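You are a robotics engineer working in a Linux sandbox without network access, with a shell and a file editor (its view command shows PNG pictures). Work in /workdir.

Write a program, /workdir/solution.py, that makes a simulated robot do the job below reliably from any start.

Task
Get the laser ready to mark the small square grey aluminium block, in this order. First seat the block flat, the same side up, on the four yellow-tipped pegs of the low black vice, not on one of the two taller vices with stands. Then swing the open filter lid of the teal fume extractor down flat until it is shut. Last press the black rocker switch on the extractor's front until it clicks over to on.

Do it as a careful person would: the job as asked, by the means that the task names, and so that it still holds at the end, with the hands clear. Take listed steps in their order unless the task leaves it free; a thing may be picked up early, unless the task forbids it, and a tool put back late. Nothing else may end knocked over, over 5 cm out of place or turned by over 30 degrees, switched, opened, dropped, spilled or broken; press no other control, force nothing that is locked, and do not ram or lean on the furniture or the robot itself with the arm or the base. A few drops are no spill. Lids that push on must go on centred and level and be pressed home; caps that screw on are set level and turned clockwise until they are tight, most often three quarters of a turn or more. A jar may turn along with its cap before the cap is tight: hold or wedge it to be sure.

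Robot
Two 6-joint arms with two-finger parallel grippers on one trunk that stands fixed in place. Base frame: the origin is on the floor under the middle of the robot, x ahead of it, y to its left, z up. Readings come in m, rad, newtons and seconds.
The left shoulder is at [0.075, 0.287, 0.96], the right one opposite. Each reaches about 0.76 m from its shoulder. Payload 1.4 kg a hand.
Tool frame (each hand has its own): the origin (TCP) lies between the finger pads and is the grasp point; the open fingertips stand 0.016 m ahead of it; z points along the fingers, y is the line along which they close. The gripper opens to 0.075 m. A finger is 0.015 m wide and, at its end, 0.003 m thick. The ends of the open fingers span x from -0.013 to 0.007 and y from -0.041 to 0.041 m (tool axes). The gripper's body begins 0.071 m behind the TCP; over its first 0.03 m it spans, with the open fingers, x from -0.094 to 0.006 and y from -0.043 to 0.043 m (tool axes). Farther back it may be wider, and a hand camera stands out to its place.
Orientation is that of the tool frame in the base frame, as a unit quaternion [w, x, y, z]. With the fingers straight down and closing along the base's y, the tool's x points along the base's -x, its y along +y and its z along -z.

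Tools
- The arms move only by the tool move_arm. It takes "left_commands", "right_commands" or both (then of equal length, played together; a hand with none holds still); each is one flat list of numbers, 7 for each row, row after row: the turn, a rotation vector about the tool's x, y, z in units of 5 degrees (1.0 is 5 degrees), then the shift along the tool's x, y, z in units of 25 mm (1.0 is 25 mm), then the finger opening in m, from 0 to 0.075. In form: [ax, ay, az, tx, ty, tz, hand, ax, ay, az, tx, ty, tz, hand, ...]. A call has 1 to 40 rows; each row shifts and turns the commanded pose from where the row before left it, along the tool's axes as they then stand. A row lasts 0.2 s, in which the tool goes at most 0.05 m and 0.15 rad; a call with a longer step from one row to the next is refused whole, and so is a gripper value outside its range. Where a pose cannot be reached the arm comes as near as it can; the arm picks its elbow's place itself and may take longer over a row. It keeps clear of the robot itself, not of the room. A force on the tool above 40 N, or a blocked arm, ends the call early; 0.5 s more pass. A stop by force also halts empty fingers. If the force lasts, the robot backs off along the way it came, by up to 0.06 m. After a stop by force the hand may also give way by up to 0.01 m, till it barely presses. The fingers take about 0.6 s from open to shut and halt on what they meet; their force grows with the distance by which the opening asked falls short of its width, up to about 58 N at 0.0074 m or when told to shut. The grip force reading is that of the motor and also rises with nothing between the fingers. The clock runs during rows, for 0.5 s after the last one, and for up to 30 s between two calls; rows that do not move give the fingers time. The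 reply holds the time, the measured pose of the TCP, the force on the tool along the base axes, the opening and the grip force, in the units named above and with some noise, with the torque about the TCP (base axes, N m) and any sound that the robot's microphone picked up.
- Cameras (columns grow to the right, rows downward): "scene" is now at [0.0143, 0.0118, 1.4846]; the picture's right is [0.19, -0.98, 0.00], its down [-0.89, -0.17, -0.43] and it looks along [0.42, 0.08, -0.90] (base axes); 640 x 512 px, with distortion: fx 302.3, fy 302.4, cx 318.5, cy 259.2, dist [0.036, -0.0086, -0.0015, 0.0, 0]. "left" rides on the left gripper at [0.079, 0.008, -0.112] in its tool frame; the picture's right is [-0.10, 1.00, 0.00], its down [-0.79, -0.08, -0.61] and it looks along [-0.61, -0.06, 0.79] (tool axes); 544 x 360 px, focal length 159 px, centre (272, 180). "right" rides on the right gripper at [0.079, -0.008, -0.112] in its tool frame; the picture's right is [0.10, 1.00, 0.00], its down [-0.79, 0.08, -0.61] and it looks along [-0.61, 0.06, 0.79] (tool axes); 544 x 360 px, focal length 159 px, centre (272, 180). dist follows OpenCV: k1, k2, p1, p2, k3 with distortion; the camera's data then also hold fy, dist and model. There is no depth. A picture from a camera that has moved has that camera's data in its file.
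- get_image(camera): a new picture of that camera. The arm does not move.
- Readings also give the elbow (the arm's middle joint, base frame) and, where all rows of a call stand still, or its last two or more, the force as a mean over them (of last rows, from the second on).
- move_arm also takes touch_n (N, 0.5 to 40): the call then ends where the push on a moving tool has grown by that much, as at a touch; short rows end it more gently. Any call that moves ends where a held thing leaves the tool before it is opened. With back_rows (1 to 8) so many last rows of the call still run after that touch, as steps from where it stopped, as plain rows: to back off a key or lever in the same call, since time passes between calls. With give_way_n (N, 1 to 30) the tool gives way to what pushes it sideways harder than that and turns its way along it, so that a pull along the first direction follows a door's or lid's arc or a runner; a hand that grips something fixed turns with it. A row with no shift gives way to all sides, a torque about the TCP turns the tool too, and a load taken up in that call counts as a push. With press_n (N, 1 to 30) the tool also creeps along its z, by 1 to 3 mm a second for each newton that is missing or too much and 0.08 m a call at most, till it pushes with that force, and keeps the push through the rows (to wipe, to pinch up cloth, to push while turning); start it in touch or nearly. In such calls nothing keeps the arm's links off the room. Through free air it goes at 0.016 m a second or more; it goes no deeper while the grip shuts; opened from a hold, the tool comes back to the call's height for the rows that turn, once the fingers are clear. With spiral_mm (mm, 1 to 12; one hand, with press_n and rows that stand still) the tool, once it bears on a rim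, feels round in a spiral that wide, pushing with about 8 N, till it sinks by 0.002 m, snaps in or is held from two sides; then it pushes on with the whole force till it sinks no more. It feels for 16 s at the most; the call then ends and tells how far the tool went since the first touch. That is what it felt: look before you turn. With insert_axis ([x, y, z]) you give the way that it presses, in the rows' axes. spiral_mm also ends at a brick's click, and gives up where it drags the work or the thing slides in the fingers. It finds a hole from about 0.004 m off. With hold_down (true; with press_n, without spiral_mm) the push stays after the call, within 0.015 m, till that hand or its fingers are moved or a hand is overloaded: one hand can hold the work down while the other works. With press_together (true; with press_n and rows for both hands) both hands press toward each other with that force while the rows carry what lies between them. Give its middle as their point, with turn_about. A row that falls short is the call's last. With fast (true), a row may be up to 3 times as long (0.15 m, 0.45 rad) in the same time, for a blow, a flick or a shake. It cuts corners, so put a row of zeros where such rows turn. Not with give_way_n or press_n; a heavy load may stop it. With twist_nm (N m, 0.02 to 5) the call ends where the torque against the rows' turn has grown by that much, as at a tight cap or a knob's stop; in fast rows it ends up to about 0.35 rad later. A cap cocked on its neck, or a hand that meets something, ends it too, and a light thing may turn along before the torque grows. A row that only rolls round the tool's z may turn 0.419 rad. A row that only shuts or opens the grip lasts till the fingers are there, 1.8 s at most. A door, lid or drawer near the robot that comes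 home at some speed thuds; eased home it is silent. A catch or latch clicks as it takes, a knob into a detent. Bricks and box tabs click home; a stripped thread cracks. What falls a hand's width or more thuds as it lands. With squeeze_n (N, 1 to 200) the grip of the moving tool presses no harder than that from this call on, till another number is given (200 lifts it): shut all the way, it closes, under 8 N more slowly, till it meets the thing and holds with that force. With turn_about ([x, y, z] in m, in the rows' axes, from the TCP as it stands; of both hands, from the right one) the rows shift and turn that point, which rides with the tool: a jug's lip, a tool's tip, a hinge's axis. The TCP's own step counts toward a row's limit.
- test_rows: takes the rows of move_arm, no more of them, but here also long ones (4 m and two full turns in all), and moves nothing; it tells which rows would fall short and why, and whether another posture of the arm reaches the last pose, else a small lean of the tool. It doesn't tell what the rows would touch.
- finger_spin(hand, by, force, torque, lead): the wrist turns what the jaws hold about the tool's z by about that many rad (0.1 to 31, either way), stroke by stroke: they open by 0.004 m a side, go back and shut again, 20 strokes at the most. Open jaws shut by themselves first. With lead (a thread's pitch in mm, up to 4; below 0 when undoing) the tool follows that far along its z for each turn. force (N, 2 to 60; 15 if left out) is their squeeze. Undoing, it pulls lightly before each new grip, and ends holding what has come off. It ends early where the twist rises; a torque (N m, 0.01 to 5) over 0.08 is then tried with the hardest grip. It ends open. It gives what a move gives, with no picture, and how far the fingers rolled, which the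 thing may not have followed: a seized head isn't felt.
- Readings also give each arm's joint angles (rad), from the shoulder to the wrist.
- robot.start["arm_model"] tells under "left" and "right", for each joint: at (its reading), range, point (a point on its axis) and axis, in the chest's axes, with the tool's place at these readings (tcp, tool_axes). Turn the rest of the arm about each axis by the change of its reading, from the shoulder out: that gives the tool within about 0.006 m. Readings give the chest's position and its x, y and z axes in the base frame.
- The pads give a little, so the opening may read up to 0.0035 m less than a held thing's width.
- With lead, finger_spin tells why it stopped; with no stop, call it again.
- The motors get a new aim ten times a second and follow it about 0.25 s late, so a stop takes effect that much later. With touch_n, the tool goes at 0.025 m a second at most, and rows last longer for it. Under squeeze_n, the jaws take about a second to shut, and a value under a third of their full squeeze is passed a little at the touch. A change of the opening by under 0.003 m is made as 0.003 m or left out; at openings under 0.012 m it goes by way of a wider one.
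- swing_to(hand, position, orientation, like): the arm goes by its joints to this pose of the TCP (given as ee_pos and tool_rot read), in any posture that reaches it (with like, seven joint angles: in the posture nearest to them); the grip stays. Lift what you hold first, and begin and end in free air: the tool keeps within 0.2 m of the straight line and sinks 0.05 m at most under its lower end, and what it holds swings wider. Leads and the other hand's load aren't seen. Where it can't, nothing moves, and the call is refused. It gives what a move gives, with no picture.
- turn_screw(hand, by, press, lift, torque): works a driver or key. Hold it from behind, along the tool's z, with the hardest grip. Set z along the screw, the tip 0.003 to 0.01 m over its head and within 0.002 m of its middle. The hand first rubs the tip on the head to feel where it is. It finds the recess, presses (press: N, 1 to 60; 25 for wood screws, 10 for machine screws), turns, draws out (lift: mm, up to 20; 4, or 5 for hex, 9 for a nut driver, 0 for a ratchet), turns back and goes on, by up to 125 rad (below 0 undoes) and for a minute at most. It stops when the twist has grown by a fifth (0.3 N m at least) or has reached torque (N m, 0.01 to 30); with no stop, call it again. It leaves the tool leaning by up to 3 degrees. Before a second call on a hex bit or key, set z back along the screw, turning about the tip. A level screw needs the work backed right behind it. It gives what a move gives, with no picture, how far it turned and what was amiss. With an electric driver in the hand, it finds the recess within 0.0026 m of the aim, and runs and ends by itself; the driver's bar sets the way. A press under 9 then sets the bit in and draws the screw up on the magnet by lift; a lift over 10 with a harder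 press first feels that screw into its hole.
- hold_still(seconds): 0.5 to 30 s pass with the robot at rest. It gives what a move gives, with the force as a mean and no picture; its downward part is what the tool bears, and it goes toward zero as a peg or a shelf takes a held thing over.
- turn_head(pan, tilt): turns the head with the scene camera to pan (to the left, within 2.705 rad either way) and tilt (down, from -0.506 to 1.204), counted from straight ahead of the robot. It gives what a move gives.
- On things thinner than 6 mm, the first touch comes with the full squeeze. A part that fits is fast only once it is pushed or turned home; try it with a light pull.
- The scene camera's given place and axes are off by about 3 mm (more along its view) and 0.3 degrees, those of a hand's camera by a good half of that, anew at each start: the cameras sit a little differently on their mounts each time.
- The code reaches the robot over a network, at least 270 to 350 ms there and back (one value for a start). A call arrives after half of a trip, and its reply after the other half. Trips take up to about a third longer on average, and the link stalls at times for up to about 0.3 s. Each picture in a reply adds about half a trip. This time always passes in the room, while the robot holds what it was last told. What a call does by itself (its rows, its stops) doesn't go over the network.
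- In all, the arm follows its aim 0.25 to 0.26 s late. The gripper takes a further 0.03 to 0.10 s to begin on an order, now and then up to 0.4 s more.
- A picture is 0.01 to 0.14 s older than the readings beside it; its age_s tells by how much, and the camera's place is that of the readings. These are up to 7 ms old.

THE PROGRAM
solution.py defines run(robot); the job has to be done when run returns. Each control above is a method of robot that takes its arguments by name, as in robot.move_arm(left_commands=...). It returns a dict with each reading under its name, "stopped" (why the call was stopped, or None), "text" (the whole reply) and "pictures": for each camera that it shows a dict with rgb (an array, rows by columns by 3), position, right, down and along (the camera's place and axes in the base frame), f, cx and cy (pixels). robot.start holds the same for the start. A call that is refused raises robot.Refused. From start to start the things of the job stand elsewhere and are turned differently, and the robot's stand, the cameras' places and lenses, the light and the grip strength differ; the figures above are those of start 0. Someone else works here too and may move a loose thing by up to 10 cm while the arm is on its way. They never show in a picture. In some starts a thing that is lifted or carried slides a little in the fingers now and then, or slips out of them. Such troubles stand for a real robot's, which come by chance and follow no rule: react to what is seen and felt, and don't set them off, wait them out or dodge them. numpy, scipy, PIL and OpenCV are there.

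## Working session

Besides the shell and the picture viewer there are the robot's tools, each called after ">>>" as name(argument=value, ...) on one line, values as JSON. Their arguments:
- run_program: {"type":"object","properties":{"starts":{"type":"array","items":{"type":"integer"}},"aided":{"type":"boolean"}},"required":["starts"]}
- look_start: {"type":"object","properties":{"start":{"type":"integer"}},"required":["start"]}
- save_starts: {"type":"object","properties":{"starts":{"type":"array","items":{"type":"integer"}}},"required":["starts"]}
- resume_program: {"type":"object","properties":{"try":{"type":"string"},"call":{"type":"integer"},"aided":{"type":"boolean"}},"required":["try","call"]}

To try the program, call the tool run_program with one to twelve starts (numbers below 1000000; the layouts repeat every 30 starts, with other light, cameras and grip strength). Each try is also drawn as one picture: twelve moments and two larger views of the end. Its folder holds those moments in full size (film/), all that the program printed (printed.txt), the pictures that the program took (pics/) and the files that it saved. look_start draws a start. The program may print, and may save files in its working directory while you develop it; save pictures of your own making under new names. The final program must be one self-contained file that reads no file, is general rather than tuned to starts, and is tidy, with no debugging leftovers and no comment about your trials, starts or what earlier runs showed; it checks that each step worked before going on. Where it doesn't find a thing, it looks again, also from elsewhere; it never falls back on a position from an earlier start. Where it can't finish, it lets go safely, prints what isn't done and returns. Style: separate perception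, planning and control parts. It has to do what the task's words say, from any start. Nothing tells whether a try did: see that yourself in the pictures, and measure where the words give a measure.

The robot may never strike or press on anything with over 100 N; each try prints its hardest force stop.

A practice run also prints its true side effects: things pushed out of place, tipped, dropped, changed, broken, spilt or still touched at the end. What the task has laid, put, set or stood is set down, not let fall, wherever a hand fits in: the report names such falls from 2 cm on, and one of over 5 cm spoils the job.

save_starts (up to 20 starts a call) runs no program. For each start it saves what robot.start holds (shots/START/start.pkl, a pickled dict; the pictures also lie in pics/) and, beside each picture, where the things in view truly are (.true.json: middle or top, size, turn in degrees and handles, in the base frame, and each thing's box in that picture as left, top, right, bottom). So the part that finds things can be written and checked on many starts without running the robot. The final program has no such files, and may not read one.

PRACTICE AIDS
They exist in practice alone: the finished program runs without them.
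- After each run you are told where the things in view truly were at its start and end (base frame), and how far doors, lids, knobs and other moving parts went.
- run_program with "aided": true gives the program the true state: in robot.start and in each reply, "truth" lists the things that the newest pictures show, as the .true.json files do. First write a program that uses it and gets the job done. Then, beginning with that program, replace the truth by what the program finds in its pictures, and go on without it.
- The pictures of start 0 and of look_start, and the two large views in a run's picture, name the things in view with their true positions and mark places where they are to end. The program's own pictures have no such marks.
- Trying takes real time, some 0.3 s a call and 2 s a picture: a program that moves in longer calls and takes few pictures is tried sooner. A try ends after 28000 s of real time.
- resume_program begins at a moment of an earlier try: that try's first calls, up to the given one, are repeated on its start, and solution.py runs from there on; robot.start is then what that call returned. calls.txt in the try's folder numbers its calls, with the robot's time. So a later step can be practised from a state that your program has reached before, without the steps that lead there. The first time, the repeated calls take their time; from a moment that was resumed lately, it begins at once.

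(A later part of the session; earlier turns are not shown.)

```bash
cd /workdir && cat src/20_view* src/22_fit* src/24_scene*
```

```text
# =============================================================================
# Perception: pictures, and how well a thing's outline fits them
# =============================================================================

EDGE_NOISE = 1.2  # pixels; generous, since the errors along an edge go together


def contrast(edges, steps):
    """How clearly each step in colour, inside less outside, marks its edge point."""
    tinted = np.einsum('knc,nc->kn', steps, edges.tints)
    if not edges.sheens.any():
        return tinted
    return np.maximum(tinted, edges.sheens * np.abs(steps.mean(-1)))


class View:
    """One picture, with the robot's own parts blanked out."""

    def __init__(self, picture):
        self.rgb = np.asarray(picture['rgb'], np.float32)
        self.rgb = self.rgb / (np.percentile(self.rgb[::4, ::4].mean(-1), 90) + 10)
        axes = np.column_stack([picture['right'], picture['down'], picture['along']])
        self.frame = pose(picture['position'], Rotation.from_matrix(axes).as_rotvec())
        self.focal = (picture['f'], picture.get('fy', picture['f']))
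        self.centre = (picture['cx'] - 0.5, picture['cy'] - 0.5)
        self.distortion = tuple(picture.get('dist', (0, 0, 0, 0, 0)))
        self.clear = np.zeros(self.rgb.shape[:2], np.uint8)
        self.clear[3:-3, 3:-3] = 1
        self._blurred = {}

    def pixels(self, points):
        """Where points, given in the camera's axes, show; far outside if they don't."""
        depth = np.maximum(points[..., 2], 1e-3)
        x, y = points[..., 0] / depth, points[..., 1] / depth
        if any(self.distortion):
            k1, k2, p1, p2, k3 = self.distortion
            square = np.minimum(x * x + y * y, 3)
            gain = 1 + square * (k1 + square * (k2 + square * k3)) + 2 * (p1 * y + p2 * x)
            x, y = x * gain + p2 * square, y * gain + p1 * square
        return np.stack([x * self.focal[0] + self.centre[0], y * self.focal[1] + self.centre[1]], -1)

    def blank(self, points):
        """Leave out the hull of these points, given in the camera's axes."""
        ahead = points[points[:, 2] > 0.01]
        if len(ahead) > 2:
            corners = np.clip(self.pixels(ahead), -5000, 5000).astype(np.int32)
            cv2.fillConvexPoly(self.clear, cv2.convexHull(corners), 0)

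    def shows(self, pixels):
        return cv2.remap(self.clear, np.float32(pixels), None, cv2.INTER_NEAREST) > 0

    def colours(self, pixels, blur):
        if blur not in self._blurred:
            self._blurred[blur] = cv2.GaussianBlur(self.rgb, (0, 0), blur)
        return cv2.remap(self._blurred[blur], np.float32(pixels), None, cv2.INTER_LINEAR,
                         borderMode=cv2.BORDER_REPLICATE)

    def trace(self, edges, frames):
        """For a stack of a thing's poses in the camera's axes: where its edge points show,
        which way is outward there, and how much picture each of them stands for."""
        frames = np.float32(frames)
        points = place(frames, edges.points)
        pixels = self.pixels(points)
        run = self.pixels(place(frames, edges.points + edges.runs)) - pixels
        length = np.hypot(run[..., 0], run[..., 1]) + 1e-9
        eyes = origin(inverse(frames))
        first, second = (eyes @ normals.T > np.sum(normals * edges.points, -1)
                         for normals in edges.normals.swapaxes(0, 1))
        outward = np.stack([-run[..., 1], run[..., 0]], -1) / np.where(first, length, -length)[..., None]
        seen = np.where(edges.sheens > 0, first | second, first != second)
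        seen &= (points[..., 2] > 0.02) & self.shows(pixels)
        return pixels, outward, seen * np.minimum(length / 4, 1)

    def agreement(self, edges, frames, width, wanted=1):
        """Between -1 and 1 for each pose: does the picture step where the outline runs?"""
        results = []
        for chunk in np.array_split(frames, 1 + len(frames) * len(edges.points) // 40000):
            pixels, outward, weight = self.trace(edges, chunk)
            step = (self.colours(pixels - width * outward, width * 0.6)
                    - self.colours(pixels + width * outward, width * 0.6))
            results.append(np.sum(weight * np.tanh(contrast(edges, step)), 1) / (weight.sum(1) + wanted))
        return np.concatenate(results)

    def find_steps(self, edges, frame, reach):
        """Per edge point: the nearest clear step across the outline, within reach pixels."""
        pixels, outward, weight = (values[0] for values in self.trace(edges, frame[None]))
        offsets = spread(reach + 2, 0.5)
        profile = self.colours(pixels + offsets[:, None, None] * outward, 0.7)
        steps, offsets = contrast(edges, profile[:-6] - profile[6:]).T, offsets[3:-3]
        peaks = (steps[:, 1:-1] >= steps[:, :-2]) & (steps[:, 1:-1] > steps[:, 2:])
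        merit = peaks * np.tanh(steps[:, 1:-1] / 2) * (1 - 0.5 * (offsets[1:-1] / reach) ** 2)
        best = merit.argmax(1) + 1
        before, top, after = (steps[np.arange(len(best)), best + k] for k in (-1, 0, 1))
        offset = offsets[best] + 0.25 * (after - before) / np.maximum(2 * top - before - after, 1e-6)
        found = pixels + np.clip(offset, -reach, reach)[:, None] * outward
        strength = (merit.max(1) > 0) * np.clip(np.tanh(top) * 1.5 - 0.3, 0, 1)
        return found, outward, weight * self.shows(found[None])[0], strength

    def metal_likeness(self, points, frames):
        """Between 0 and 1 for each pose: do these points show one even, cool grey?"""
        results = []
        for chunk in np.array_split(frames, 1 + len(frames) // 5000):
            pixels = self.pixels(place(chunk, points))
            colours, seen = self.colours(pixels, 0.7), self.shows(pixels)
            light = colours.mean(-1) + 0.01
            redness = colours @ vec(1, -0.5, -0.5) / light
            count = np.maximum(seen.sum(1), 1)
            uneven = light / (np.sum(light * seen, 1, keepdims=True) / count[:, None] + 0.01) - 1
            misfit = (((np.abs(redness + 0.17) - 0.17).clip(0) / 0.1) ** 2
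                      + ((np.abs(light - 0.73) - 0.33).clip(0) / 0.12) ** 2 + (uneven / 0.25) ** 2)
            results.append(np.sum(seen * np.exp(-misfit), 1) / count)
        return np.concatenate(results)


class Placement:
    """Where something rigid is believed to be. Its six errors are a shift along the base
    axes and a turn about its own origin."""

    def __init__(self, frame, sigmas):
        self.frame = frame
        self.covariance = np.diag(np.square(sigmas))

    def posed(self, errors):
        unturned = pose(-origin(self.frame)) @ self.frame
        return pose(origin(self.frame) + errors[..., :3], errors[..., 3:]) @ unturned

    def accept(self, errors, covariance):
        self.frame, self.covariance = self.posed(errors), covariance

    def loosen(self, sigmas):
        self.covariance = self.covariance + np.diag(np.square(sigmas))


class HandCamera:
    """Where a hand's camera is believed to be. What the pictures teach goes into the
    errors of the arm's kinematics."""

    def __init__(self, kinematics, joints):
        self.kinematics, self.joints, self.mount = kinematics, joints, np.eye(4)
        levers = kinematics.levers(joints, origin(kinematics.tool(joints)))
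        turns = np.radians([0.7, 0.7, 0.7, 2.8, 1.3, 2.2])[:, None] * np.hstack([np.eye(6), -levers])
        self.covariance = turns.T @ turns + np.diag([0] * 6 + [0.007 ** 2] * 3)

    def move_to(self, joints, mount):
        travel = min(np.abs(joints - self.joints).max(), 1)
        drift = np.r_[np.radians([0.1, 0.1, 0.1, 0.3, 0.3, 0.3]), [0.001] * 3] * (0.5 + 1.5 * travel)
        self.covariance = self.covariance + np.diag(drift ** 2)
        self.joints, self.mount = joints, mount

    def posed(self, errors):
        return self.kinematics.tool(self.joints, errors) @ self.mount

    @property
    def frame(self):
        return self.posed(np.zeros(9))

    def accept(self, errors, covariance):
        self.kinematics.errors = self.kinematics.errors + errors
        self.covariance = covariance


def doubt(sideways, height, tilt_degrees, yaw_degrees):
    tilt, yaw = np.radians([tilt_degrees, yaw_degrees])
    return vec(sideways, sideways, height, tilt, tilt, yaw)


def in_sight(edges, frame, eye, own_boxes, other_boxes):
    """The edges of a thing; the points that a box hides from the eye count for nothing."""
    points = place(frame, edges.points)
    keep = np.ones(len(points), bool)
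    boxes = own_boxes + other_boxes
    borders = (distances(boxes, points).T < 0.006) & (np.arange(len(boxes)) < len(own_boxes))[:, None]
    for box, border in zip(boxes, borders):
        start, ends = place(inverse(box.frame), eye), place(inverse(box.frame), points)
        rays = ends - start + 1e-9
        first, second = (-box.half - start) / rays, (box.half - start) / rays
        enters, leaves = np.minimum(first, second).max(1), np.maximum(first, second).min(1)
        inside = (np.minimum(leaves, 1) - enters) * np.linalg.norm(rays, axis=1)
        keep &= (enters < 0) | (inside < np.where(border, 0.05, 0.004))
    return edges._replace(runs=edges.runs * keep[:, None])


class Match(namedtuple('Match', 'errors covariances hits weights')):
    """For each thing's edge points: how much picture they stand for, and how much of that
    confirms them."""

    @property
    def lengths(self):
        return [weight.sum() for weight in self.weights]

    @property
    def supports(self):
        return [hit.sum() / (weight.sum() + 1) for hit, weight in zip(self.hits, self.weights)]


def match_outlines(view, camera, targets, guesses, reaches):
    """Fit the camera's pose and those of the things together, within what is known of each.

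    targets are pairs of a placement and its edges; guesses are the errors to start from,
    the camera's first.
    """
    unknowns = [camera] + [placement for placement, _ in targets]
    cuts = np.cumsum([len(guess) for guess in guesses])[:-1]
    errors = np.concatenate(guesses)
    prior = np.linalg.inv(block_diag(*(unknown.covariance for unknown in unknowns)))
    nudges = np.vstack([np.zeros(len(errors)), 1e-5 * np.eye(len(errors))])
    for reach in reaches:
        camera_errors, *thing_errors = np.split(errors + nudges, cuts, 1)
        to_camera = inverse(camera.posed(camera_errors))
        found = []
        for (placement, edges), own in zip(targets, thing_errors):
            frames = to_camera @ placement.posed(own)
            steps, outward, weight, strength = view.find_steps(edges, frames[0], reach)
            pixels = view.pixels(place(frames, edges.points))
            found.append((np.sum((pixels - steps) * outward, -1), weight, strength))
        misses, weights, strengths = (np.concatenate(column, -1) for column in zip(*found))
        slopes = (misses[1:] - misses[0]) / 1e-5
        change = np.zeros(len(errors))
        for _ in range(4):
            share = weights * strengths / (1 + ((misses[0] + change @ slopes) / (reach / 3)) ** 2)
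            information = (slopes * share) @ slopes.T / EDGE_NOISE ** 2 + prior
            pull = (slopes * share) @ misses[0] / EDGE_NOISE ** 2 + prior @ errors
            change = -np.linalg.solve(information, pull)
        errors = errors + change
    covariance = np.linalg.inv(information)
    return Match(np.split(errors, cuts),
                 [covariance[np.ix_(part, part)] for part in np.split(np.arange(len(errors)), cuts)],
                 [weight * strength * (np.abs(miss[0]) < 1.2) for miss, weight, strength in found],
                 [weight for _, weight, _ in found])


# =============================================================================
# Perception: finding the things and keeping track of them
# =============================================================================

# height: of a kind's origin over what it stands on. step, yaws: how it is searched for.
Kind = namedtuple('Kind', 'name edges solids height step yaws least_length least_quality')
STATION = Kind('laser station', STATION_EDGES, FURNITURE, 0, 0.035, np.radians(spread(75, 5)), 90, 0.6)
BLOCK = Kind('aluminium block', BLOCK_EDGES, [Box('block', np.eye(4), BLOCK_HALF)],
             BLOCK_HALF[2], 0.006, np.radians(np.arange(0, 90, 18)), 15, 0.5)
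VICE = Kind('low vice', VICE_EDGES, VICE_SOLIDS, VICE_HEIGHT, 0.008,
            np.radians(np.arange(-90, 90, 22.5)), 20, 0.6)
EXTRACTOR = Kind('fume extractor', EXTRACTOR_EDGES, EXTRACTOR_SOLIDS, 0, 0.015,
                 np.radians(spread(60, 10)), 20, 0.65)
WORK_AREA = ((-0.16, 0.16), (-0.6, 0.6))
LANDMARK_SUPPORT = 0.4
TRACKED_SUPPORT = 0.53
SLANT_CAUTION = 1.6  # a block at any slant fits more things than a level one does
REACHES = (5, 4, 3, 2, 2)


class Scene:
    """What is known of the room: a placement for each kind of thing found so far."""

    def __init__(self):
        self.things = {}
        self.lid_angle = LID_WIDE_OPEN

    def knows(self, kind):
        return kind.name in self.things

    def placement(self, kind):
        return self.things[kind.name][1]

    def frame(self, kind):
        return self.placement(kind).frame

    def note(self, kind, placement):
        self.things[kind.name] = (kind, placement)

    def forget(self, kind):
        self.things.pop(kind.name, None)

    def solids(self, without=()):
        boxes = [box.placed(placement.frame)
                 for kind, placement in self.things.values() for box in kind.solids]
        if self.knows(EXTRACTOR):
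            boxes.append(LID_SOLID.placed(lid_frame(self.frame(EXTRACTOR), self.lid_angle)))
        return [box for box in boxes if box.name not in without]

    def spots(self, kind):
        """Rows of x, y, z and yaw: everywhere that a thing of this kind might stand."""
        if kind is STATION:
            ahead, aside, yaw = grid(np.arange(0.3, 0.85, kind.step), spread(0.55, kind.step),
                                     kind.yaws).T
            return np.c_[ahead * np.cos(yaw) - aside * np.sin(yaw),
                         ahead * np.sin(yaw) + aside * np.cos(yaw), 0 * yaw + DESK_HEIGHT, yaw]
        station = self.frame(STATION)
        floor = grid(*(np.arange(*limits, kind.step) for limits in WORK_AREA))
        own = [box.name for box in kind.solids]
        points = np.vstack([place(station, np.c_[floor, np.full(len(floor), height)])
                            for height in (0, PLATE_TOP, TILE_TOP, TILE_TOP + VICE_HEIGHT)])
        boxes = self.solids(without=own)
        feet = points[:, None] + grid((-0.012, 0.012), (-0.012, 0.012), (-0.002,))
        points = points[(distances(boxes, feet).min(-1).max(-1) < 0)
                        & (distances(boxes, points + (0, 0, 0.012)).min(-1) > 0.008)]
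        yaws = np.tile(kind.yaws + yaw_of(station), len(points))
        return np.c_[np.repeat(points + (0, 0, kind.height), len(kind.yaws), 0), yaws]

    def perches(self, points):
        """Those of the points at which the block's middle could rest, level or aslant."""
        boxes = self.solids(without=['block'])
        return points[(distances(boxes, points).min(-1) > 0.005)
                      & (distances(boxes, points - (0, 0, 0.012)).min(-1) < 0.006)]

    def note_let_go(self, block, sigmas):
        """The block was let go in this pose: expect it level, on whatever is right below."""
        undersides = origin(block) - np.outer(np.arange(0, 0.4, 0.001), (0, 0, 1))
        touching = distances(self.solids(without=['block']), undersides).min(-1) < 0.0005
        middle = undersides[touching.argmax()] + (0, 0, BLOCK.height)
        self.note(BLOCK, Placement(upright(*middle, yaw_of(block)), sigmas))


def surface_likeness(view, kind, frames):
    return view.metal_likeness(BLOCK_TOP, frames) if kind is BLOCK else np.ones(len(frames))


def still_there(view, kind, frame, match):
    """Does the picture bear out the last thing of a match, which was expected there?
    The answer is a score that is above 1 for yes."""
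    return match.supports[-1] * min(1, match.lengths[-1] / (0.4 * kind.least_length)) / TRACKED_SUPPORT


def recognised(view, kind, frame, match):
    """The same for a thing that might have been anywhere, which takes more to be sure of."""
    quality = match.supports[-1]
    if kind is BLOCK:
        sides = (BLOCK_SIDES @ match.hits[-1] + 0.4) / (BLOCK_SIDES @ match.weights[-1] + 0.5)
        quality = np.sqrt(quality * sides.min() * surface_likeness(view, kind, frame[None])[0])
    return quality * min(1, match.lengths[-1] / kind.least_length) / kind.least_quality


def search(view, eye, kind, spots):
    """The likeliest poses of a thing among the given spots, best first."""
    edges = thinned(kind.edges, max(1, len(kind.edges.points) // (300 if kind is STATION else 50)))
    to_camera = inverse(eye)
    frames = to_camera @ upright(*spots.T)
    size = np.ptp(kind.edges.points, axis=0)[:2].mean()
    width = np.clip(0.6 * kind.step * view.focal[0] / np.median(frames[:, 2, 3].clip(0.1)), 2, 9)
    widths = np.round(np.geomspace(width, 1.5, 5), 1)
    wanted = 0.1 * len(edges.points)

    def score(rows, width):
        frames = to_camera @ upright(*rows.T)
        return view.agreement(edges, frames, width, wanted) + surface_likeness(view, kind, frames)

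    scatter = np.diag([1, 1, 0, min(2 / size, 1.2 * np.diff(kind.yaws)[0] / kind.step)]) * kind.step / 2
    summits, _ = climb(score, spots, scatter, widths, keep=60)
    distinct = []
    for summit in summits:
        if all(np.linalg.norm(summit[:3] - other[:3]) > kind.step or abs(summit[3] - other[3]) > 0.7
               for other in distinct):
            distinct.append(summit)
    return upright(*vec(*distinct[:5]).T)


class Survey:
    """The reading of one picture: first where its camera is, then where things are."""

    def __init__(self, scene, view, camera, carried=()):
        self.scene, self.view, self.camera, self.carried = scene, view, camera, list(carried)
        self.errors, self.covariance = np.zeros(len(camera.covariance)), camera.covariance
        self.landmarks = [self._target(kind, placement) for kind, placement in scene.things.values()
                          if kind in (STATION, EXTRACTOR)]
        self.oriented = bool(self.landmarks) and self._orient()

    @property
    def eye(self):
        return self.camera.posed(self.errors)

    def _target(self, kind, placement):
        others = self.scene.solids(without=[box.name for box in kind.solids] + ['lid'])
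        own = [box.placed(placement.frame) for box in kind.solids]
        return placement, in_sight(kind.edges, placement.frame, origin(self.eye), own, others + self.carried)

    def _orient(self):
        edges = thinned(joined(*(moved_edges(placement.frame, edges)
                                 for placement, edges in self.landmarks)), 3)
        root = np.linalg.cholesky(self.camera.covariance)

        def score(errors, width):
            return self.view.agreement(edges, inverse(self.camera.posed(errors)), width, 20)

        summits, _ = climb(score, 1.2 * DRAWS[:, :len(root)] @ root.T, 0.4 * root, (8, 5, 3, 2), 8)
        guesses = [summits[0]] + [np.zeros(6)] * len(self.landmarks)
        match = match_outlines(self.view, self.camera, self.landmarks, guesses, REACHES)
        if np.dot(match.supports, match.lengths) < LANDMARK_SUPPORT * (sum(match.lengths) + 20):
            self.landmarks = []
            return False
        self.errors, self.covariance = match.errors[0], match.covariances[0]
        return True

    def _fit(self, kind, placement, judge):
        """How well the picture bears a roughly placed thing out, and the match."""
        targets = [target for target in self.landmarks if target[0] is not placement]
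        targets.append(self._target(kind, placement))
        guesses = [self.errors] + [np.zeros(6)] * len(targets)
        match = match_outlines(self.view, self.camera, targets, guesses, REACHES)
        seen = inverse(self.camera.posed(match.errors[0])) @ placement.posed(match.errors[-1])
        return judge(self.view, kind, seen, match), match

    def confirm(self, kind, placements, judge):
        """Note the best of these rough placements of a thing, if it is good enough."""
        (score, match), placement = max(((self._fit(kind, placement, judge), placement)
                                         for placement in placements), key=lambda fit: fit[0][0])
        if score < 1:
            return False
        placement.accept(match.errors[-1], match.covariances[-1])
        self.errors, self.covariance = match.errors[0], match.covariances[0]
        self.scene.note(kind, placement)
        return True

    def track(self, kind):
        """Look for a thing where it was last seen."""
        placement = self.scene.placement(kind)
        placement.loosen(doubt(0.001, 0.0001, 0.05, 1))
        return self.confirm(kind, [placement], still_there)

    def find(self, kind):
        """Look for a thing everywhere."""
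        frames = search(self.view, self.eye, kind, self.scene.spots(kind))
        placements = [Placement(frame, doubt(kind.step, 0.0003, 0.05, 4)) for frame in frames]
        found = self.confirm(kind, placements, recognised)
        if found:
            self.scene.placement(kind).loosen(doubt(0.003, 0, 0, 2))
        return found

    def find_fallen(self):
        """Look for the block, lying at any slant, round the place where it was expected."""
        around = grid(spread(0.04, 0.008), spread(0.04, 0.008), np.arange(-0.09, 0.02, 0.006))
        points = self.scene.perches(origin(self.scene.frame(BLOCK)) + around)
        turns = grid(spread(0.4, 0.4), spread(0.4, 0.4), BLOCK.yaws - np.pi / 4)
        edges, to_camera = thinned(BLOCK_EDGES, 2), inverse(self.eye)

        def score(rows, width):
            frames = to_camera @ pose(rows[:, :3], rows[:, 3:])
            return self.view.agreement(edges, frames, width, 6) + surface_likeness(self.view, BLOCK, frames)

        candidates = np.c_[np.repeat(points, len(turns), 0), np.tile(turns, (len(points), 1))]
        summits, _ = climb(score, candidates, np.diag(doubt(0.004, 0.003, 10, 9)), (4, 3, 3, 2, 2, 1.5), 60)
        placements = [Placement(pose(row[:3], row[3:]), doubt(0.004, 0.004, 8, 8)) for row in summits[:6]]
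        return self.confirm(BLOCK, placements, lambda *fit: recognised(*fit) / SLANT_CAUTION)

    def locate(self, kind):
        """Look for a thing where it was, then wherever else it may have got to."""
        return self.track(kind) or self.oriented and (self.find(kind) or kind is BLOCK and self.find_fallen())

    def lid_angle(self):
        """How far the extractor's lid stands open, to about five degrees; None if it doesn't show."""
        angles = np.radians(np.arange(0, 91))
        frames = inverse(self.eye) @ lid_frame(self.scene.frame(EXTRACTOR), angles)
        scores = np.mean([self.view.agreement(LID_EDGES, frames, width, 5) for width in (1.5, 3)], 0)
        return angles[scores.argmax()] if scores.max() > 0.3 else None

    def held_block(self, load):
        """The block's pose in the tool's axes, as it may have slid since it was last known
        there. It stays as given if the picture doesn't show it."""
        camera = Placement(self.camera.mount, doubt(1e-5, 1e-5, 0.001, 0.001))
        block = Placement(load, (0.003, 0.0015, 0.003, *np.radians([1.5, 5, 1.5])))
        root = np.sqrt(block.covariance)

        def seen(errors):
            return inverse(camera.frame) @ block.posed(errors)

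        def score(errors, width):
            return (self.view.agreement(BLOCK_EDGES, seen(errors), width, 5)
                    - 0.01 * np.sum((errors / root.diagonal()) ** 2, 1))

        summits, _ = climb(score, 1.8 * DRAWS[:, :6] @ root, 0.4 * root, (4, 3, 2, 1.5))
        match = match_outlines(self.view, camera, [(block, BLOCK_EDGES)],
                               [np.zeros(6), summits[0]], (4, 3, 2, 2))
        shows = still_there(self.view, BLOCK, seen(match.errors[-1]), match) > 1
        return block.posed(match.errors[-1]) if shows else load

    def close(self):
        """Keep what the picture has taught about its camera."""
        self.camera.accept(self.errors, self.covariance)
```

```bash
cd /workdir && cat src/30_plan* src/40_control*
```

```text
# =============================================================================
# Planning: poses and paths that keep clear of the room
# =============================================================================

GRIP_POINT = vec(0, 0, 0.008)
GRIP_RISE = 0.0045
RELEASE_OPENING = 0.056
APPROACH = 0.045
SEAT_SLOPE = 0.5
PART_MARGINS = dict(zip(PART_NAMES, (0.008, 0.008, 0.006, 0.005, 0.004, 0.003, 0, 0)))
DICE = np.random.default_rng(1)


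def pointing(yaw, pitch, roll=0):
    """Tool axes with the fingers leaning ahead from straight down by pitch; all in rad."""
    pitch = np.asarray(pitch, float)
    lean = pose(turn=np.stack([0 * pitch, np.pi - pitch, 0 * pitch], -1))
    return upright(0, 0, 0, yaw) @ lean @ upright(0, 0, 0, roll)


def aimed(axes, point, tool_point):
    """The tool pose with these axes that brings a point of the tool to a point of the room."""
    return pose(point) @ axes @ pose(-np.asarray(tool_point))


class Space:
    """The room as one arm meets it."""

    def __init__(self, kinematics, boxes, heading, other_arm, opening, load):
        self.kinematics, self.heading, self.opening, self.load = kinematics, heading, opening, load
        self.boxes = boxes + TRUNK
        self.other_centres, self.other_radii = map(np.concatenate, zip(*other_arm.values()))

    def opened(self, opening):
        """The same for an empty hand with this opening."""
        space = copy(self)
        space.opening, space.load = opening, None
        return space

    def beside(self, box):
        """The same with one more thing in it."""
        space = copy(self)
        space.boxes = self.boxes + [box]
        return space

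    def gaps(self, joints):
        """How much room each ball of the arm has; the balls make the last axis."""
        parts = self.kinematics.parts(joints, self.opening)
        centres = np.concatenate([centres for centres, _ in parts.values()], -2)
        radii = np.concatenate([radii + PART_MARGINS[name] for name, (_, radii) in parts.items()])
        if self.load is not None:
            corners = place(self.load, grid(*np.outer(BLOCK_HALF - 0.003, (-1, 0, 1))))
            centres = np.concatenate([centres, place(self.kinematics.tool(np.nan_to_num(joints)), corners)], -2)
            radii = np.r_[radii, np.full(len(corners), 0.003)]
        nearest = distances(self.boxes, centres).min(-1)
        for centre, radius in zip(self.other_centres[:26], self.other_radii):
            nearest = np.minimum(nearest, np.linalg.norm(centres - centre, axis=-1) - radius - 0.03)
        shoulder = origin(self.kinematics.mount)
        own_base = np.linalg.norm(centres - shoulder, axis=-1) - 0.06
        own_base[..., :4] = 1
        return np.minimum(nearest, own_base) - radii

    def room(self, joints):
        """The least gap; negative also where the joints can't go."""
        return np.where(self.kinematics.slack(joints) > 0.02, self.gaps(joints).min(-1), -1)

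    def cramp(self, tools):
        """A cost for each pose that grows as the arm nears things or its joints' stops."""
        joints = self.kinematics.solve(tools)
        slack = self.kinematics.slack(joints)
        costs = np.full(slack.shape, np.inf)
        able = slack > 0.05
        if able.any():
            space = self.opened(self.opening[able]) if np.ndim(self.opening) else self
            gaps = space.gaps(joints[able])
            costs[able] = np.exp(-gaps.clip(-0.1) / 0.004).sum(-1) + 3 * np.exp(-slack[able] / 0.08)
        return costs

    def route(self, start, goal, margin):
        """Joint angles to pass through, ending with the goal; None if no way is found."""
        ends = vec(start, goal)
        room_at_ends = self.gaps(ends).min(-1) - 0.002

        def length(*stops):
            return np.linalg.norm(np.diff(stops, axis=0) * (1, 1, 1, 0.6, 0.6, 0.3), axis=1).sum()

        def free(first, second):
            steps = np.linspace(first, second, 2 + int(length(first, second) / 0.03))
            away = np.abs(steps[:, None] - ends).max(-1)
            needed = np.minimum(margin, (room_at_ends + 0.06 * away).min(1))
            return np.all(self.gaps(steps).min(-1) >= needed)

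        if free(start, goal):
            return [goal]
        for scatter in (0.1, 0.2, 0.4, 0.8):
            vias = DICE.normal(start + DICE.random((400, 1)) * (goal - start), scatter)
            vias = sorted(vias[self.room(vias) >= margin], key=lambda via: length(start, via, goal))[:50]
            pairs = product([via for via in vias if free(start, via)],
                            [via for via in vias if free(via, goal)])
            for first, second in sorted(pairs, key=lambda pair: length(start, *pair, goal))[:40]:
                if free(first, second):
                    return [first, goal] if first is second else [first, second, goal]
        return None


def resting_poses(space, joints, eye, sights):
    """Roomy poses, best first, in which the arm doesn't hide the sights from the eye."""
    swing, reach, height, pitch = grid(np.radians(spread(130, 10)), (0.14, 0.18, 0.23, 0.28),
                                       (1.0, 1.06, 1.12), np.radians([0, 25])).T
    shoulder = origin(space.kinematics.mount)
    points = np.c_[shoulder[0] + reach * np.cos(swing), shoulder[1] + reach * np.sin(swing), height]
    tools = pose(points) @ pointing(swing, pitch)
    angles = space.kinematics.solve(tools)
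    roomy = (space.room(angles) > 0.04) & (space.kinematics.slack(angles) > 0.15)
    tools, angles = tools[roomy], angles[roomy]
    centres, radii = (np.concatenate(column, axis) for column, axis in zip(
        zip(*space.kinematics.parts(angles, FULL_OPENING).values()), (-2, 0)))
    rays = (sights - eye) / np.linalg.norm(sights - eye, axis=1, keepdims=True)
    off_ray = np.linalg.norm(np.cross((centres - eye)[:, :, None], rays), axis=-1)
    hidden = (off_ray < radii[:, None] + 0.015).any(1).mean(1)
    return tools[np.argsort(8 * hidden + np.linalg.norm(angles - joints, axis=1) / 3)]


def viewpoints(space, point, distance):
    """Roomy poses from which the hand's camera sees a point past the fingertips; each
    differs from those before it."""
    turn, pitch, further = grid(np.radians(spread(75, 15)), np.radians([15, 25, 35, 45, 55]),
                                (0, 0.03, 0.06)).T
    sight = vec(0.057, 0, 0) + np.outer(distance + further, (-0.19, 0, 1))
    tools = aimed(pointing(space.heading + turn, pitch), point, sight)
    room = space.room(space.kinematics.solve(tools))
    costs = turn ** 2 + 2 * (pitch - 0.6) ** 2 + 5 * further + 40 * (0.04 - room).clip(0)
    costs[room < 0.015] = np.inf
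    while np.isfinite(costs.min()):
        best = costs.argmin()
        yield tools[best]
        costs[(np.abs(turn - turn[best]) < 0.4) & (np.abs(pitch - pitch[best]) < 0.25)] = np.inf


def grip_pose(yaw, pitch, setback=0, aside=0):
    """The tool in the block's frame, by so much short of its middle and to the left of it."""
    return (upright(0, 0, 0, yaw) @ upright(-setback, aside, GRIP_RISE, 0) @ pointing(0, pitch)
            @ pose(-GRIP_POINT))


def backed_off(tools, distance, slope):
    """Tool poses drawn up and back from where they point; slope counts from the vertical."""
    slope = np.asarray(slope)[..., None]
    back = np.cross((0, 0, 1), tools[..., :3, 1])
    return shifted(tools, distance * (back * np.sin(slope) + vec(0, 0, 1) * np.cos(slope)))


def cramp_on_way(space, tools, slope):
    """The cost of some tool poses together with that of the way in."""
    return sum(space.cramp(backed_off(tools, distance, slope)) for distance in (0, 0.02, APPROACH))


# tool: its pose in the block's frame. slope: of the way in and out.
Grip = namedtuple('Grip', 'cost tool opening slope')


def best_grip(space, block, seat):
    """How to take the block so that there is room both where it lies and at its seat."""
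    pitches = np.radians(np.arange(10, 71, 5))
    sides = np.arange(4)[:, None] * np.pi / 2
    at_seat = cramp_on_way(space.opened(RELEASE_OPENING), seat @ grip_pose(sides, pitches), SEAT_SLOPE)
    at_seat = at_seat.min(0).clip(0, 1000)
    low, high = vec((-np.pi, pitches[0], 0, -0.008, 0.05, 0.2),
                    (np.pi, pitches[-1], 0.015, 0.008, 0.066, 1.25))

    def merit(rows, _):
        yaw, pitch, setback, aside, opening, slope = rows.clip(low, high).T
        tools = grip_pose(yaw, pitch, setback, aside)
        pads = PAD_POINTS + vec(1, -1)[:, None, None, None] * np.outer(opening, (0, 0.5, 0))[:, None]
        play = distances(BLOCK.solids, place(tools, pads)).min((-2, -1))
        askew = wrapped(yaw, np.pi / 2)
        sideways = wrapped(yaw + yaw_of(block) - space.heading)
        return -(cramp_on_way(space.opened(opening), block @ tools, slope) + np.interp(pitch, pitches, at_seat)
                 + 6 * np.exp(-play / 0.003).sum(0) + 25 * askew ** 2 + 2 * (setback / 0.015) ** 2
                 + (aside / 0.01) ** 2 + 2 * (pitch - 0.5) ** 2 + sideways ** 2 + (slope - 0.4) ** 2)

    candidates = grid(wrapped(np.add.outer(sides, (-0.2, 0, 0.2)).ravel()), pitches, (0, 0.013),
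                      (-0.005, 0, 0.005), (0.056,), (0.4, 1.0))
    summits, merits = climb(merit, candidates, np.diag([0.06, 0.05, 0.003, 0.002, 0.003, 0.15]), range(6), 10)
    yaw, pitch, setback, aside, opening, slope = summits[0].clip(low, high)
    return Grip(-merits[0], grip_pose(yaw, pitch, setback, aside), opening, slope)


def aligned(frame, like):
    """A square thing's frame, turned by quarter turns to lie nearest to another."""
    return frame @ turned('z', 90 * round((yaw_of(like) - yaw_of(frame)) / (np.pi / 2)))


def squared_up(load):
    """The block's pose in the tool's axes once the closing fingers have centred it."""
    across = max(np.vstack([load[:3, :2].T, -load[:3, :2].T]), key=lambda axis: axis[1])
    return pose(origin(load) * (1, 0, 1), np.cross(across, (0, 1, 0))) @ pose(-origin(load)) @ load


Push = namedtuple('Push', 'cost axes')


def best_push(legs, direction, weight):
    """Tool axes with which shut fingers have room at each leg, a pair of a space and a point for
    their tips, and on the way in. weight is how much it counts that they push stiffly."""
    def merit(rows, _):
        axes = pointing(*rows.T)
        tools = [(space, aimed(axes, point, FINGERTIP)) for space, point in legs]
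        tools += [(tools[0][0], tools[0][1] @ pose((0, 0, -back))) for back in (0.02, APPROACH)]
        askew = 1 - axes[:, :3, :3] @ STIFFEST @ direction
        return -(sum(space.cramp(tool) for space, tool in tools) + weight * askew)

    candidates = grid(legs[0][0].heading + np.radians(spread(45, 15)), np.radians(np.arange(0, 91, 15)),
                      np.radians(spread(120, 20)))
    summits, merits = climb(merit, candidates, np.diag([0.1, 0.1, 0.15]), range(5), 8, 30)
    return Push(-merits[0], pointing(*summits[0]))


# =============================================================================
# Control: the arms and the cameras
# =============================================================================

class Link:
    """The connection to the robot, with its newest readings and a count of the clicks heard."""

    def __init__(self, robot):
        self.robot, self.readings = robot, robot.start
        self.clicks = 0

    def call(self, tool, **arguments):
        reply = getattr(self.robot, tool)(**arguments)
        if 'left_ee_pos' in reply:
            self.readings = reply
        self.clicks += str(reply.get('heard')).count('click')
        return reply


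class Arm:
    """One arm. Its methods speak of where the tool truly is, as far as that is known."""

    def __init__(self, link, hand):
        self.link, self.hand = link, hand
        self.as_read = Kinematics(hand, link.readings)
        self.model = Kinematics(hand, link.readings)
        self.camera = HandCamera(self.model, self.joints)
        self.aim = self.reading
        self.opening = float(np.clip(self.width, 0, FULL_OPENING))
        self.lead = np.zeros(6)
        self.load = None
        self.resting = False

    @property
    def joints(self):
        return np.delete(vec(*self.link.readings[self.hand + '_joint angles']), 2)

    @property
    def reading(self):
        w, x, y, z = self.link.readings[self.hand + '_tool_rot']
        return pose(self.link.readings[self.hand + '_ee_pos'], Rotation.from_quat([x, y, z, w]).as_rotvec())

    @property
    def width(self):
        return self.link.readings[self.hand + '_opening']

    @property
    def grips_block(self):
        return abs(self.width - 2 * BLOCK_HALF[0]) < 0.004

    @property
    def tool(self):
        return self.model.tool(self.joints)

    @property
    def tip(self):
        return place(self.tool, FINGERTIP)

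    def parts(self):
        return self.model.parts(self.joints, self.width)

    def joints_for(self, tool):
        joints = self.model.solve(tool)
        if np.any(self.model.slack(joints) < 0):
            raise Trouble('the %s arm cannot reach the pose that is needed' % self.hand)
        return joints

    def play(self, aims, **options):
        """Send the commanded pose through these poses, one a row. False if it was stopped."""
        for first in range(0, len(aims), 40):
            rows = []
            for aim in aims[first:first + 40]:
                rows += [*(turn_between(self.aim, aim) / np.radians(5)),
                         *(origin(inverse(self.aim) @ aim) / 0.025), self.opening]
                self.aim = aim
            commands = {self.hand + '_commands': [float(value) for value in rows]}
            stopped = self.link.call('move_arm', **commands, **options)['stopped']
            if stopped:
                self.aim = self.reading
                self.link.call('hold_still', seconds=0.8)
            if self.load is not None and not self.grips_block:
                load, self.load = self.load, None
                self.grip(RELEASE_OPENING)
                raise Slipped(self.tool @ load)
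            if stopped:
                return False
        return True

    def glide(self, joints, step=0.025, **options):
        """Send the motors' aim through these joint angles, at most step metres a row."""
        aims = [self.aim]
        for aim in self.as_read.tool(vec(*joints)):
            aims += list(line_between(aims[-1], aim, step, 5 * step))
        return self.play(aims[1:], **options)

    def follow(self, route, step=0.025):
        """Go along a route through free air, with a short halt at each corner."""
        stops, dense = [self.joints, *route], []
        for start, end in zip(stops, stops[1:]):
            probes = self.model.tool(np.linspace(start, end, 9))
            travel = np.sum([gap_between(*pair) for pair in zip(probes, probes[1:])], 0)
            dense += [*np.linspace(start, end, 2 + int(max(travel[0], travel[1] / 5) / step * 1.15))[1:], end]
        self.lead = np.zeros(6)
        went = self.glide(dense, step)
        miss, turn = gap_between(self.tool, self.model.tool(route[-1]))
        return went and miss < 0.02 and turn < 0.1

    def slide_to(self, tool):
        """Go straight to a pose."""
        self.lead = np.zeros(6)
        self.glide(self.joints_for(line_between(self.tool, tool, 0.008, 0.04)), 0.016)

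    def back_out(self, tool):
        """Turn back and go to a pose, rising first so that nothing is dragged along."""
        self.lead = -self.lead
        self.creep_to(shifted(self.tool, (0, 0, 0.005)), 0.005, 0.003)
        self.creep_to(tool, 0.006, 0.005)

    def creep_to(self, tool, step=0.004, within=0.002):
        """Go straight to a pose in short moves, learning on the way by how much the aim has to
        lead the soft joints. Gives the distance by which the pose was missed."""
        goals = self.joints_for(line_between(self.tool, tool, step, 5 * step))
        for count, goal in enumerate([*goals, goals[-1], goals[-1]], 1):
            self.glide([goal + self.lead])
            self.lead = (self.lead + 0.5 * (goal - self.joints)).clip(-0.025, 0.025)
            if count >= len(goals) and gap_between(self.tool, tool)[0] < within:
                break
        return gap_between(self.tool, tool)[0]

    def push(self, tool, ways, forces):
        """Aim so far beyond a pose that the fingertips, if held up there, push with these forces
        along these ways (columns). The next aim will make up for any drift across them."""
        goal = self.joints_for(tool)
        self.glide([goal + self.lead + self.model.lead(goal, ways @ forces)] * 2, 0.006)
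        level = shifted(tool, ways @ ways.T @ (origin(self.tool) - origin(tool)))
        self.lead = (self.lead + 0.6 * (self.joints_for(level) - self.joints)).clip(-0.05, 0.05)

    def grip(self, opening):
        self.opening = opening
        self.play([self.aim] * 3)


class Eyes:
    """Takes pictures and has them read."""

    BALL_SKIN = vec(*(way / np.linalg.norm(way) for way in grid(*[(-1, 0, 1)] * 3) if way.any()))

    def __init__(self, link, arms, scene):
        self.link, self.arms, self.scene = link, arms, scene
        self.head_place = self.station_pan = None

    def view(self, camera):
        view = View(self.link.call('get_image', camera=camera)['pictures'][camera])
        for arm in self.arms:
            own = arm.hand == camera
            for name, (centres, radii) in arm.as_read.parts(arm.joints, arm.width).items():
                if not (own and name == 'camera'):
                    skin = centres[:, None] + self.BALL_SKIN * (radii[:, None, None] + (0.001 if own else 0.01))
                    view.blank(place(inverse(view.frame), skin.reshape(-1, 3)))
        return view

    def from_head(self, pan, tilt):
        self.link.call('turn_head', pan=float(np.clip(pan, -2.7, 2.7)), tilt=float(np.clip(tilt, -0.5, 1.2)))
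        view = self.view('scene')
        self.head_place = origin(view.frame)
        return Survey(self.scene, view, Placement(view.frame, doubt(0.003, 0.004, 0.3, 0.3)))

    def from_hand(self, arm):
        view = self.view(arm.hand)
        arm.camera.move_to(arm.joints, inverse(arm.reading) @ view.frame)
        carried = [box.placed(arm.tool @ arm.load) for box in BLOCK.solids if arm.load is not None]
        return Survey(self.scene, view, arm.camera, carried)
```

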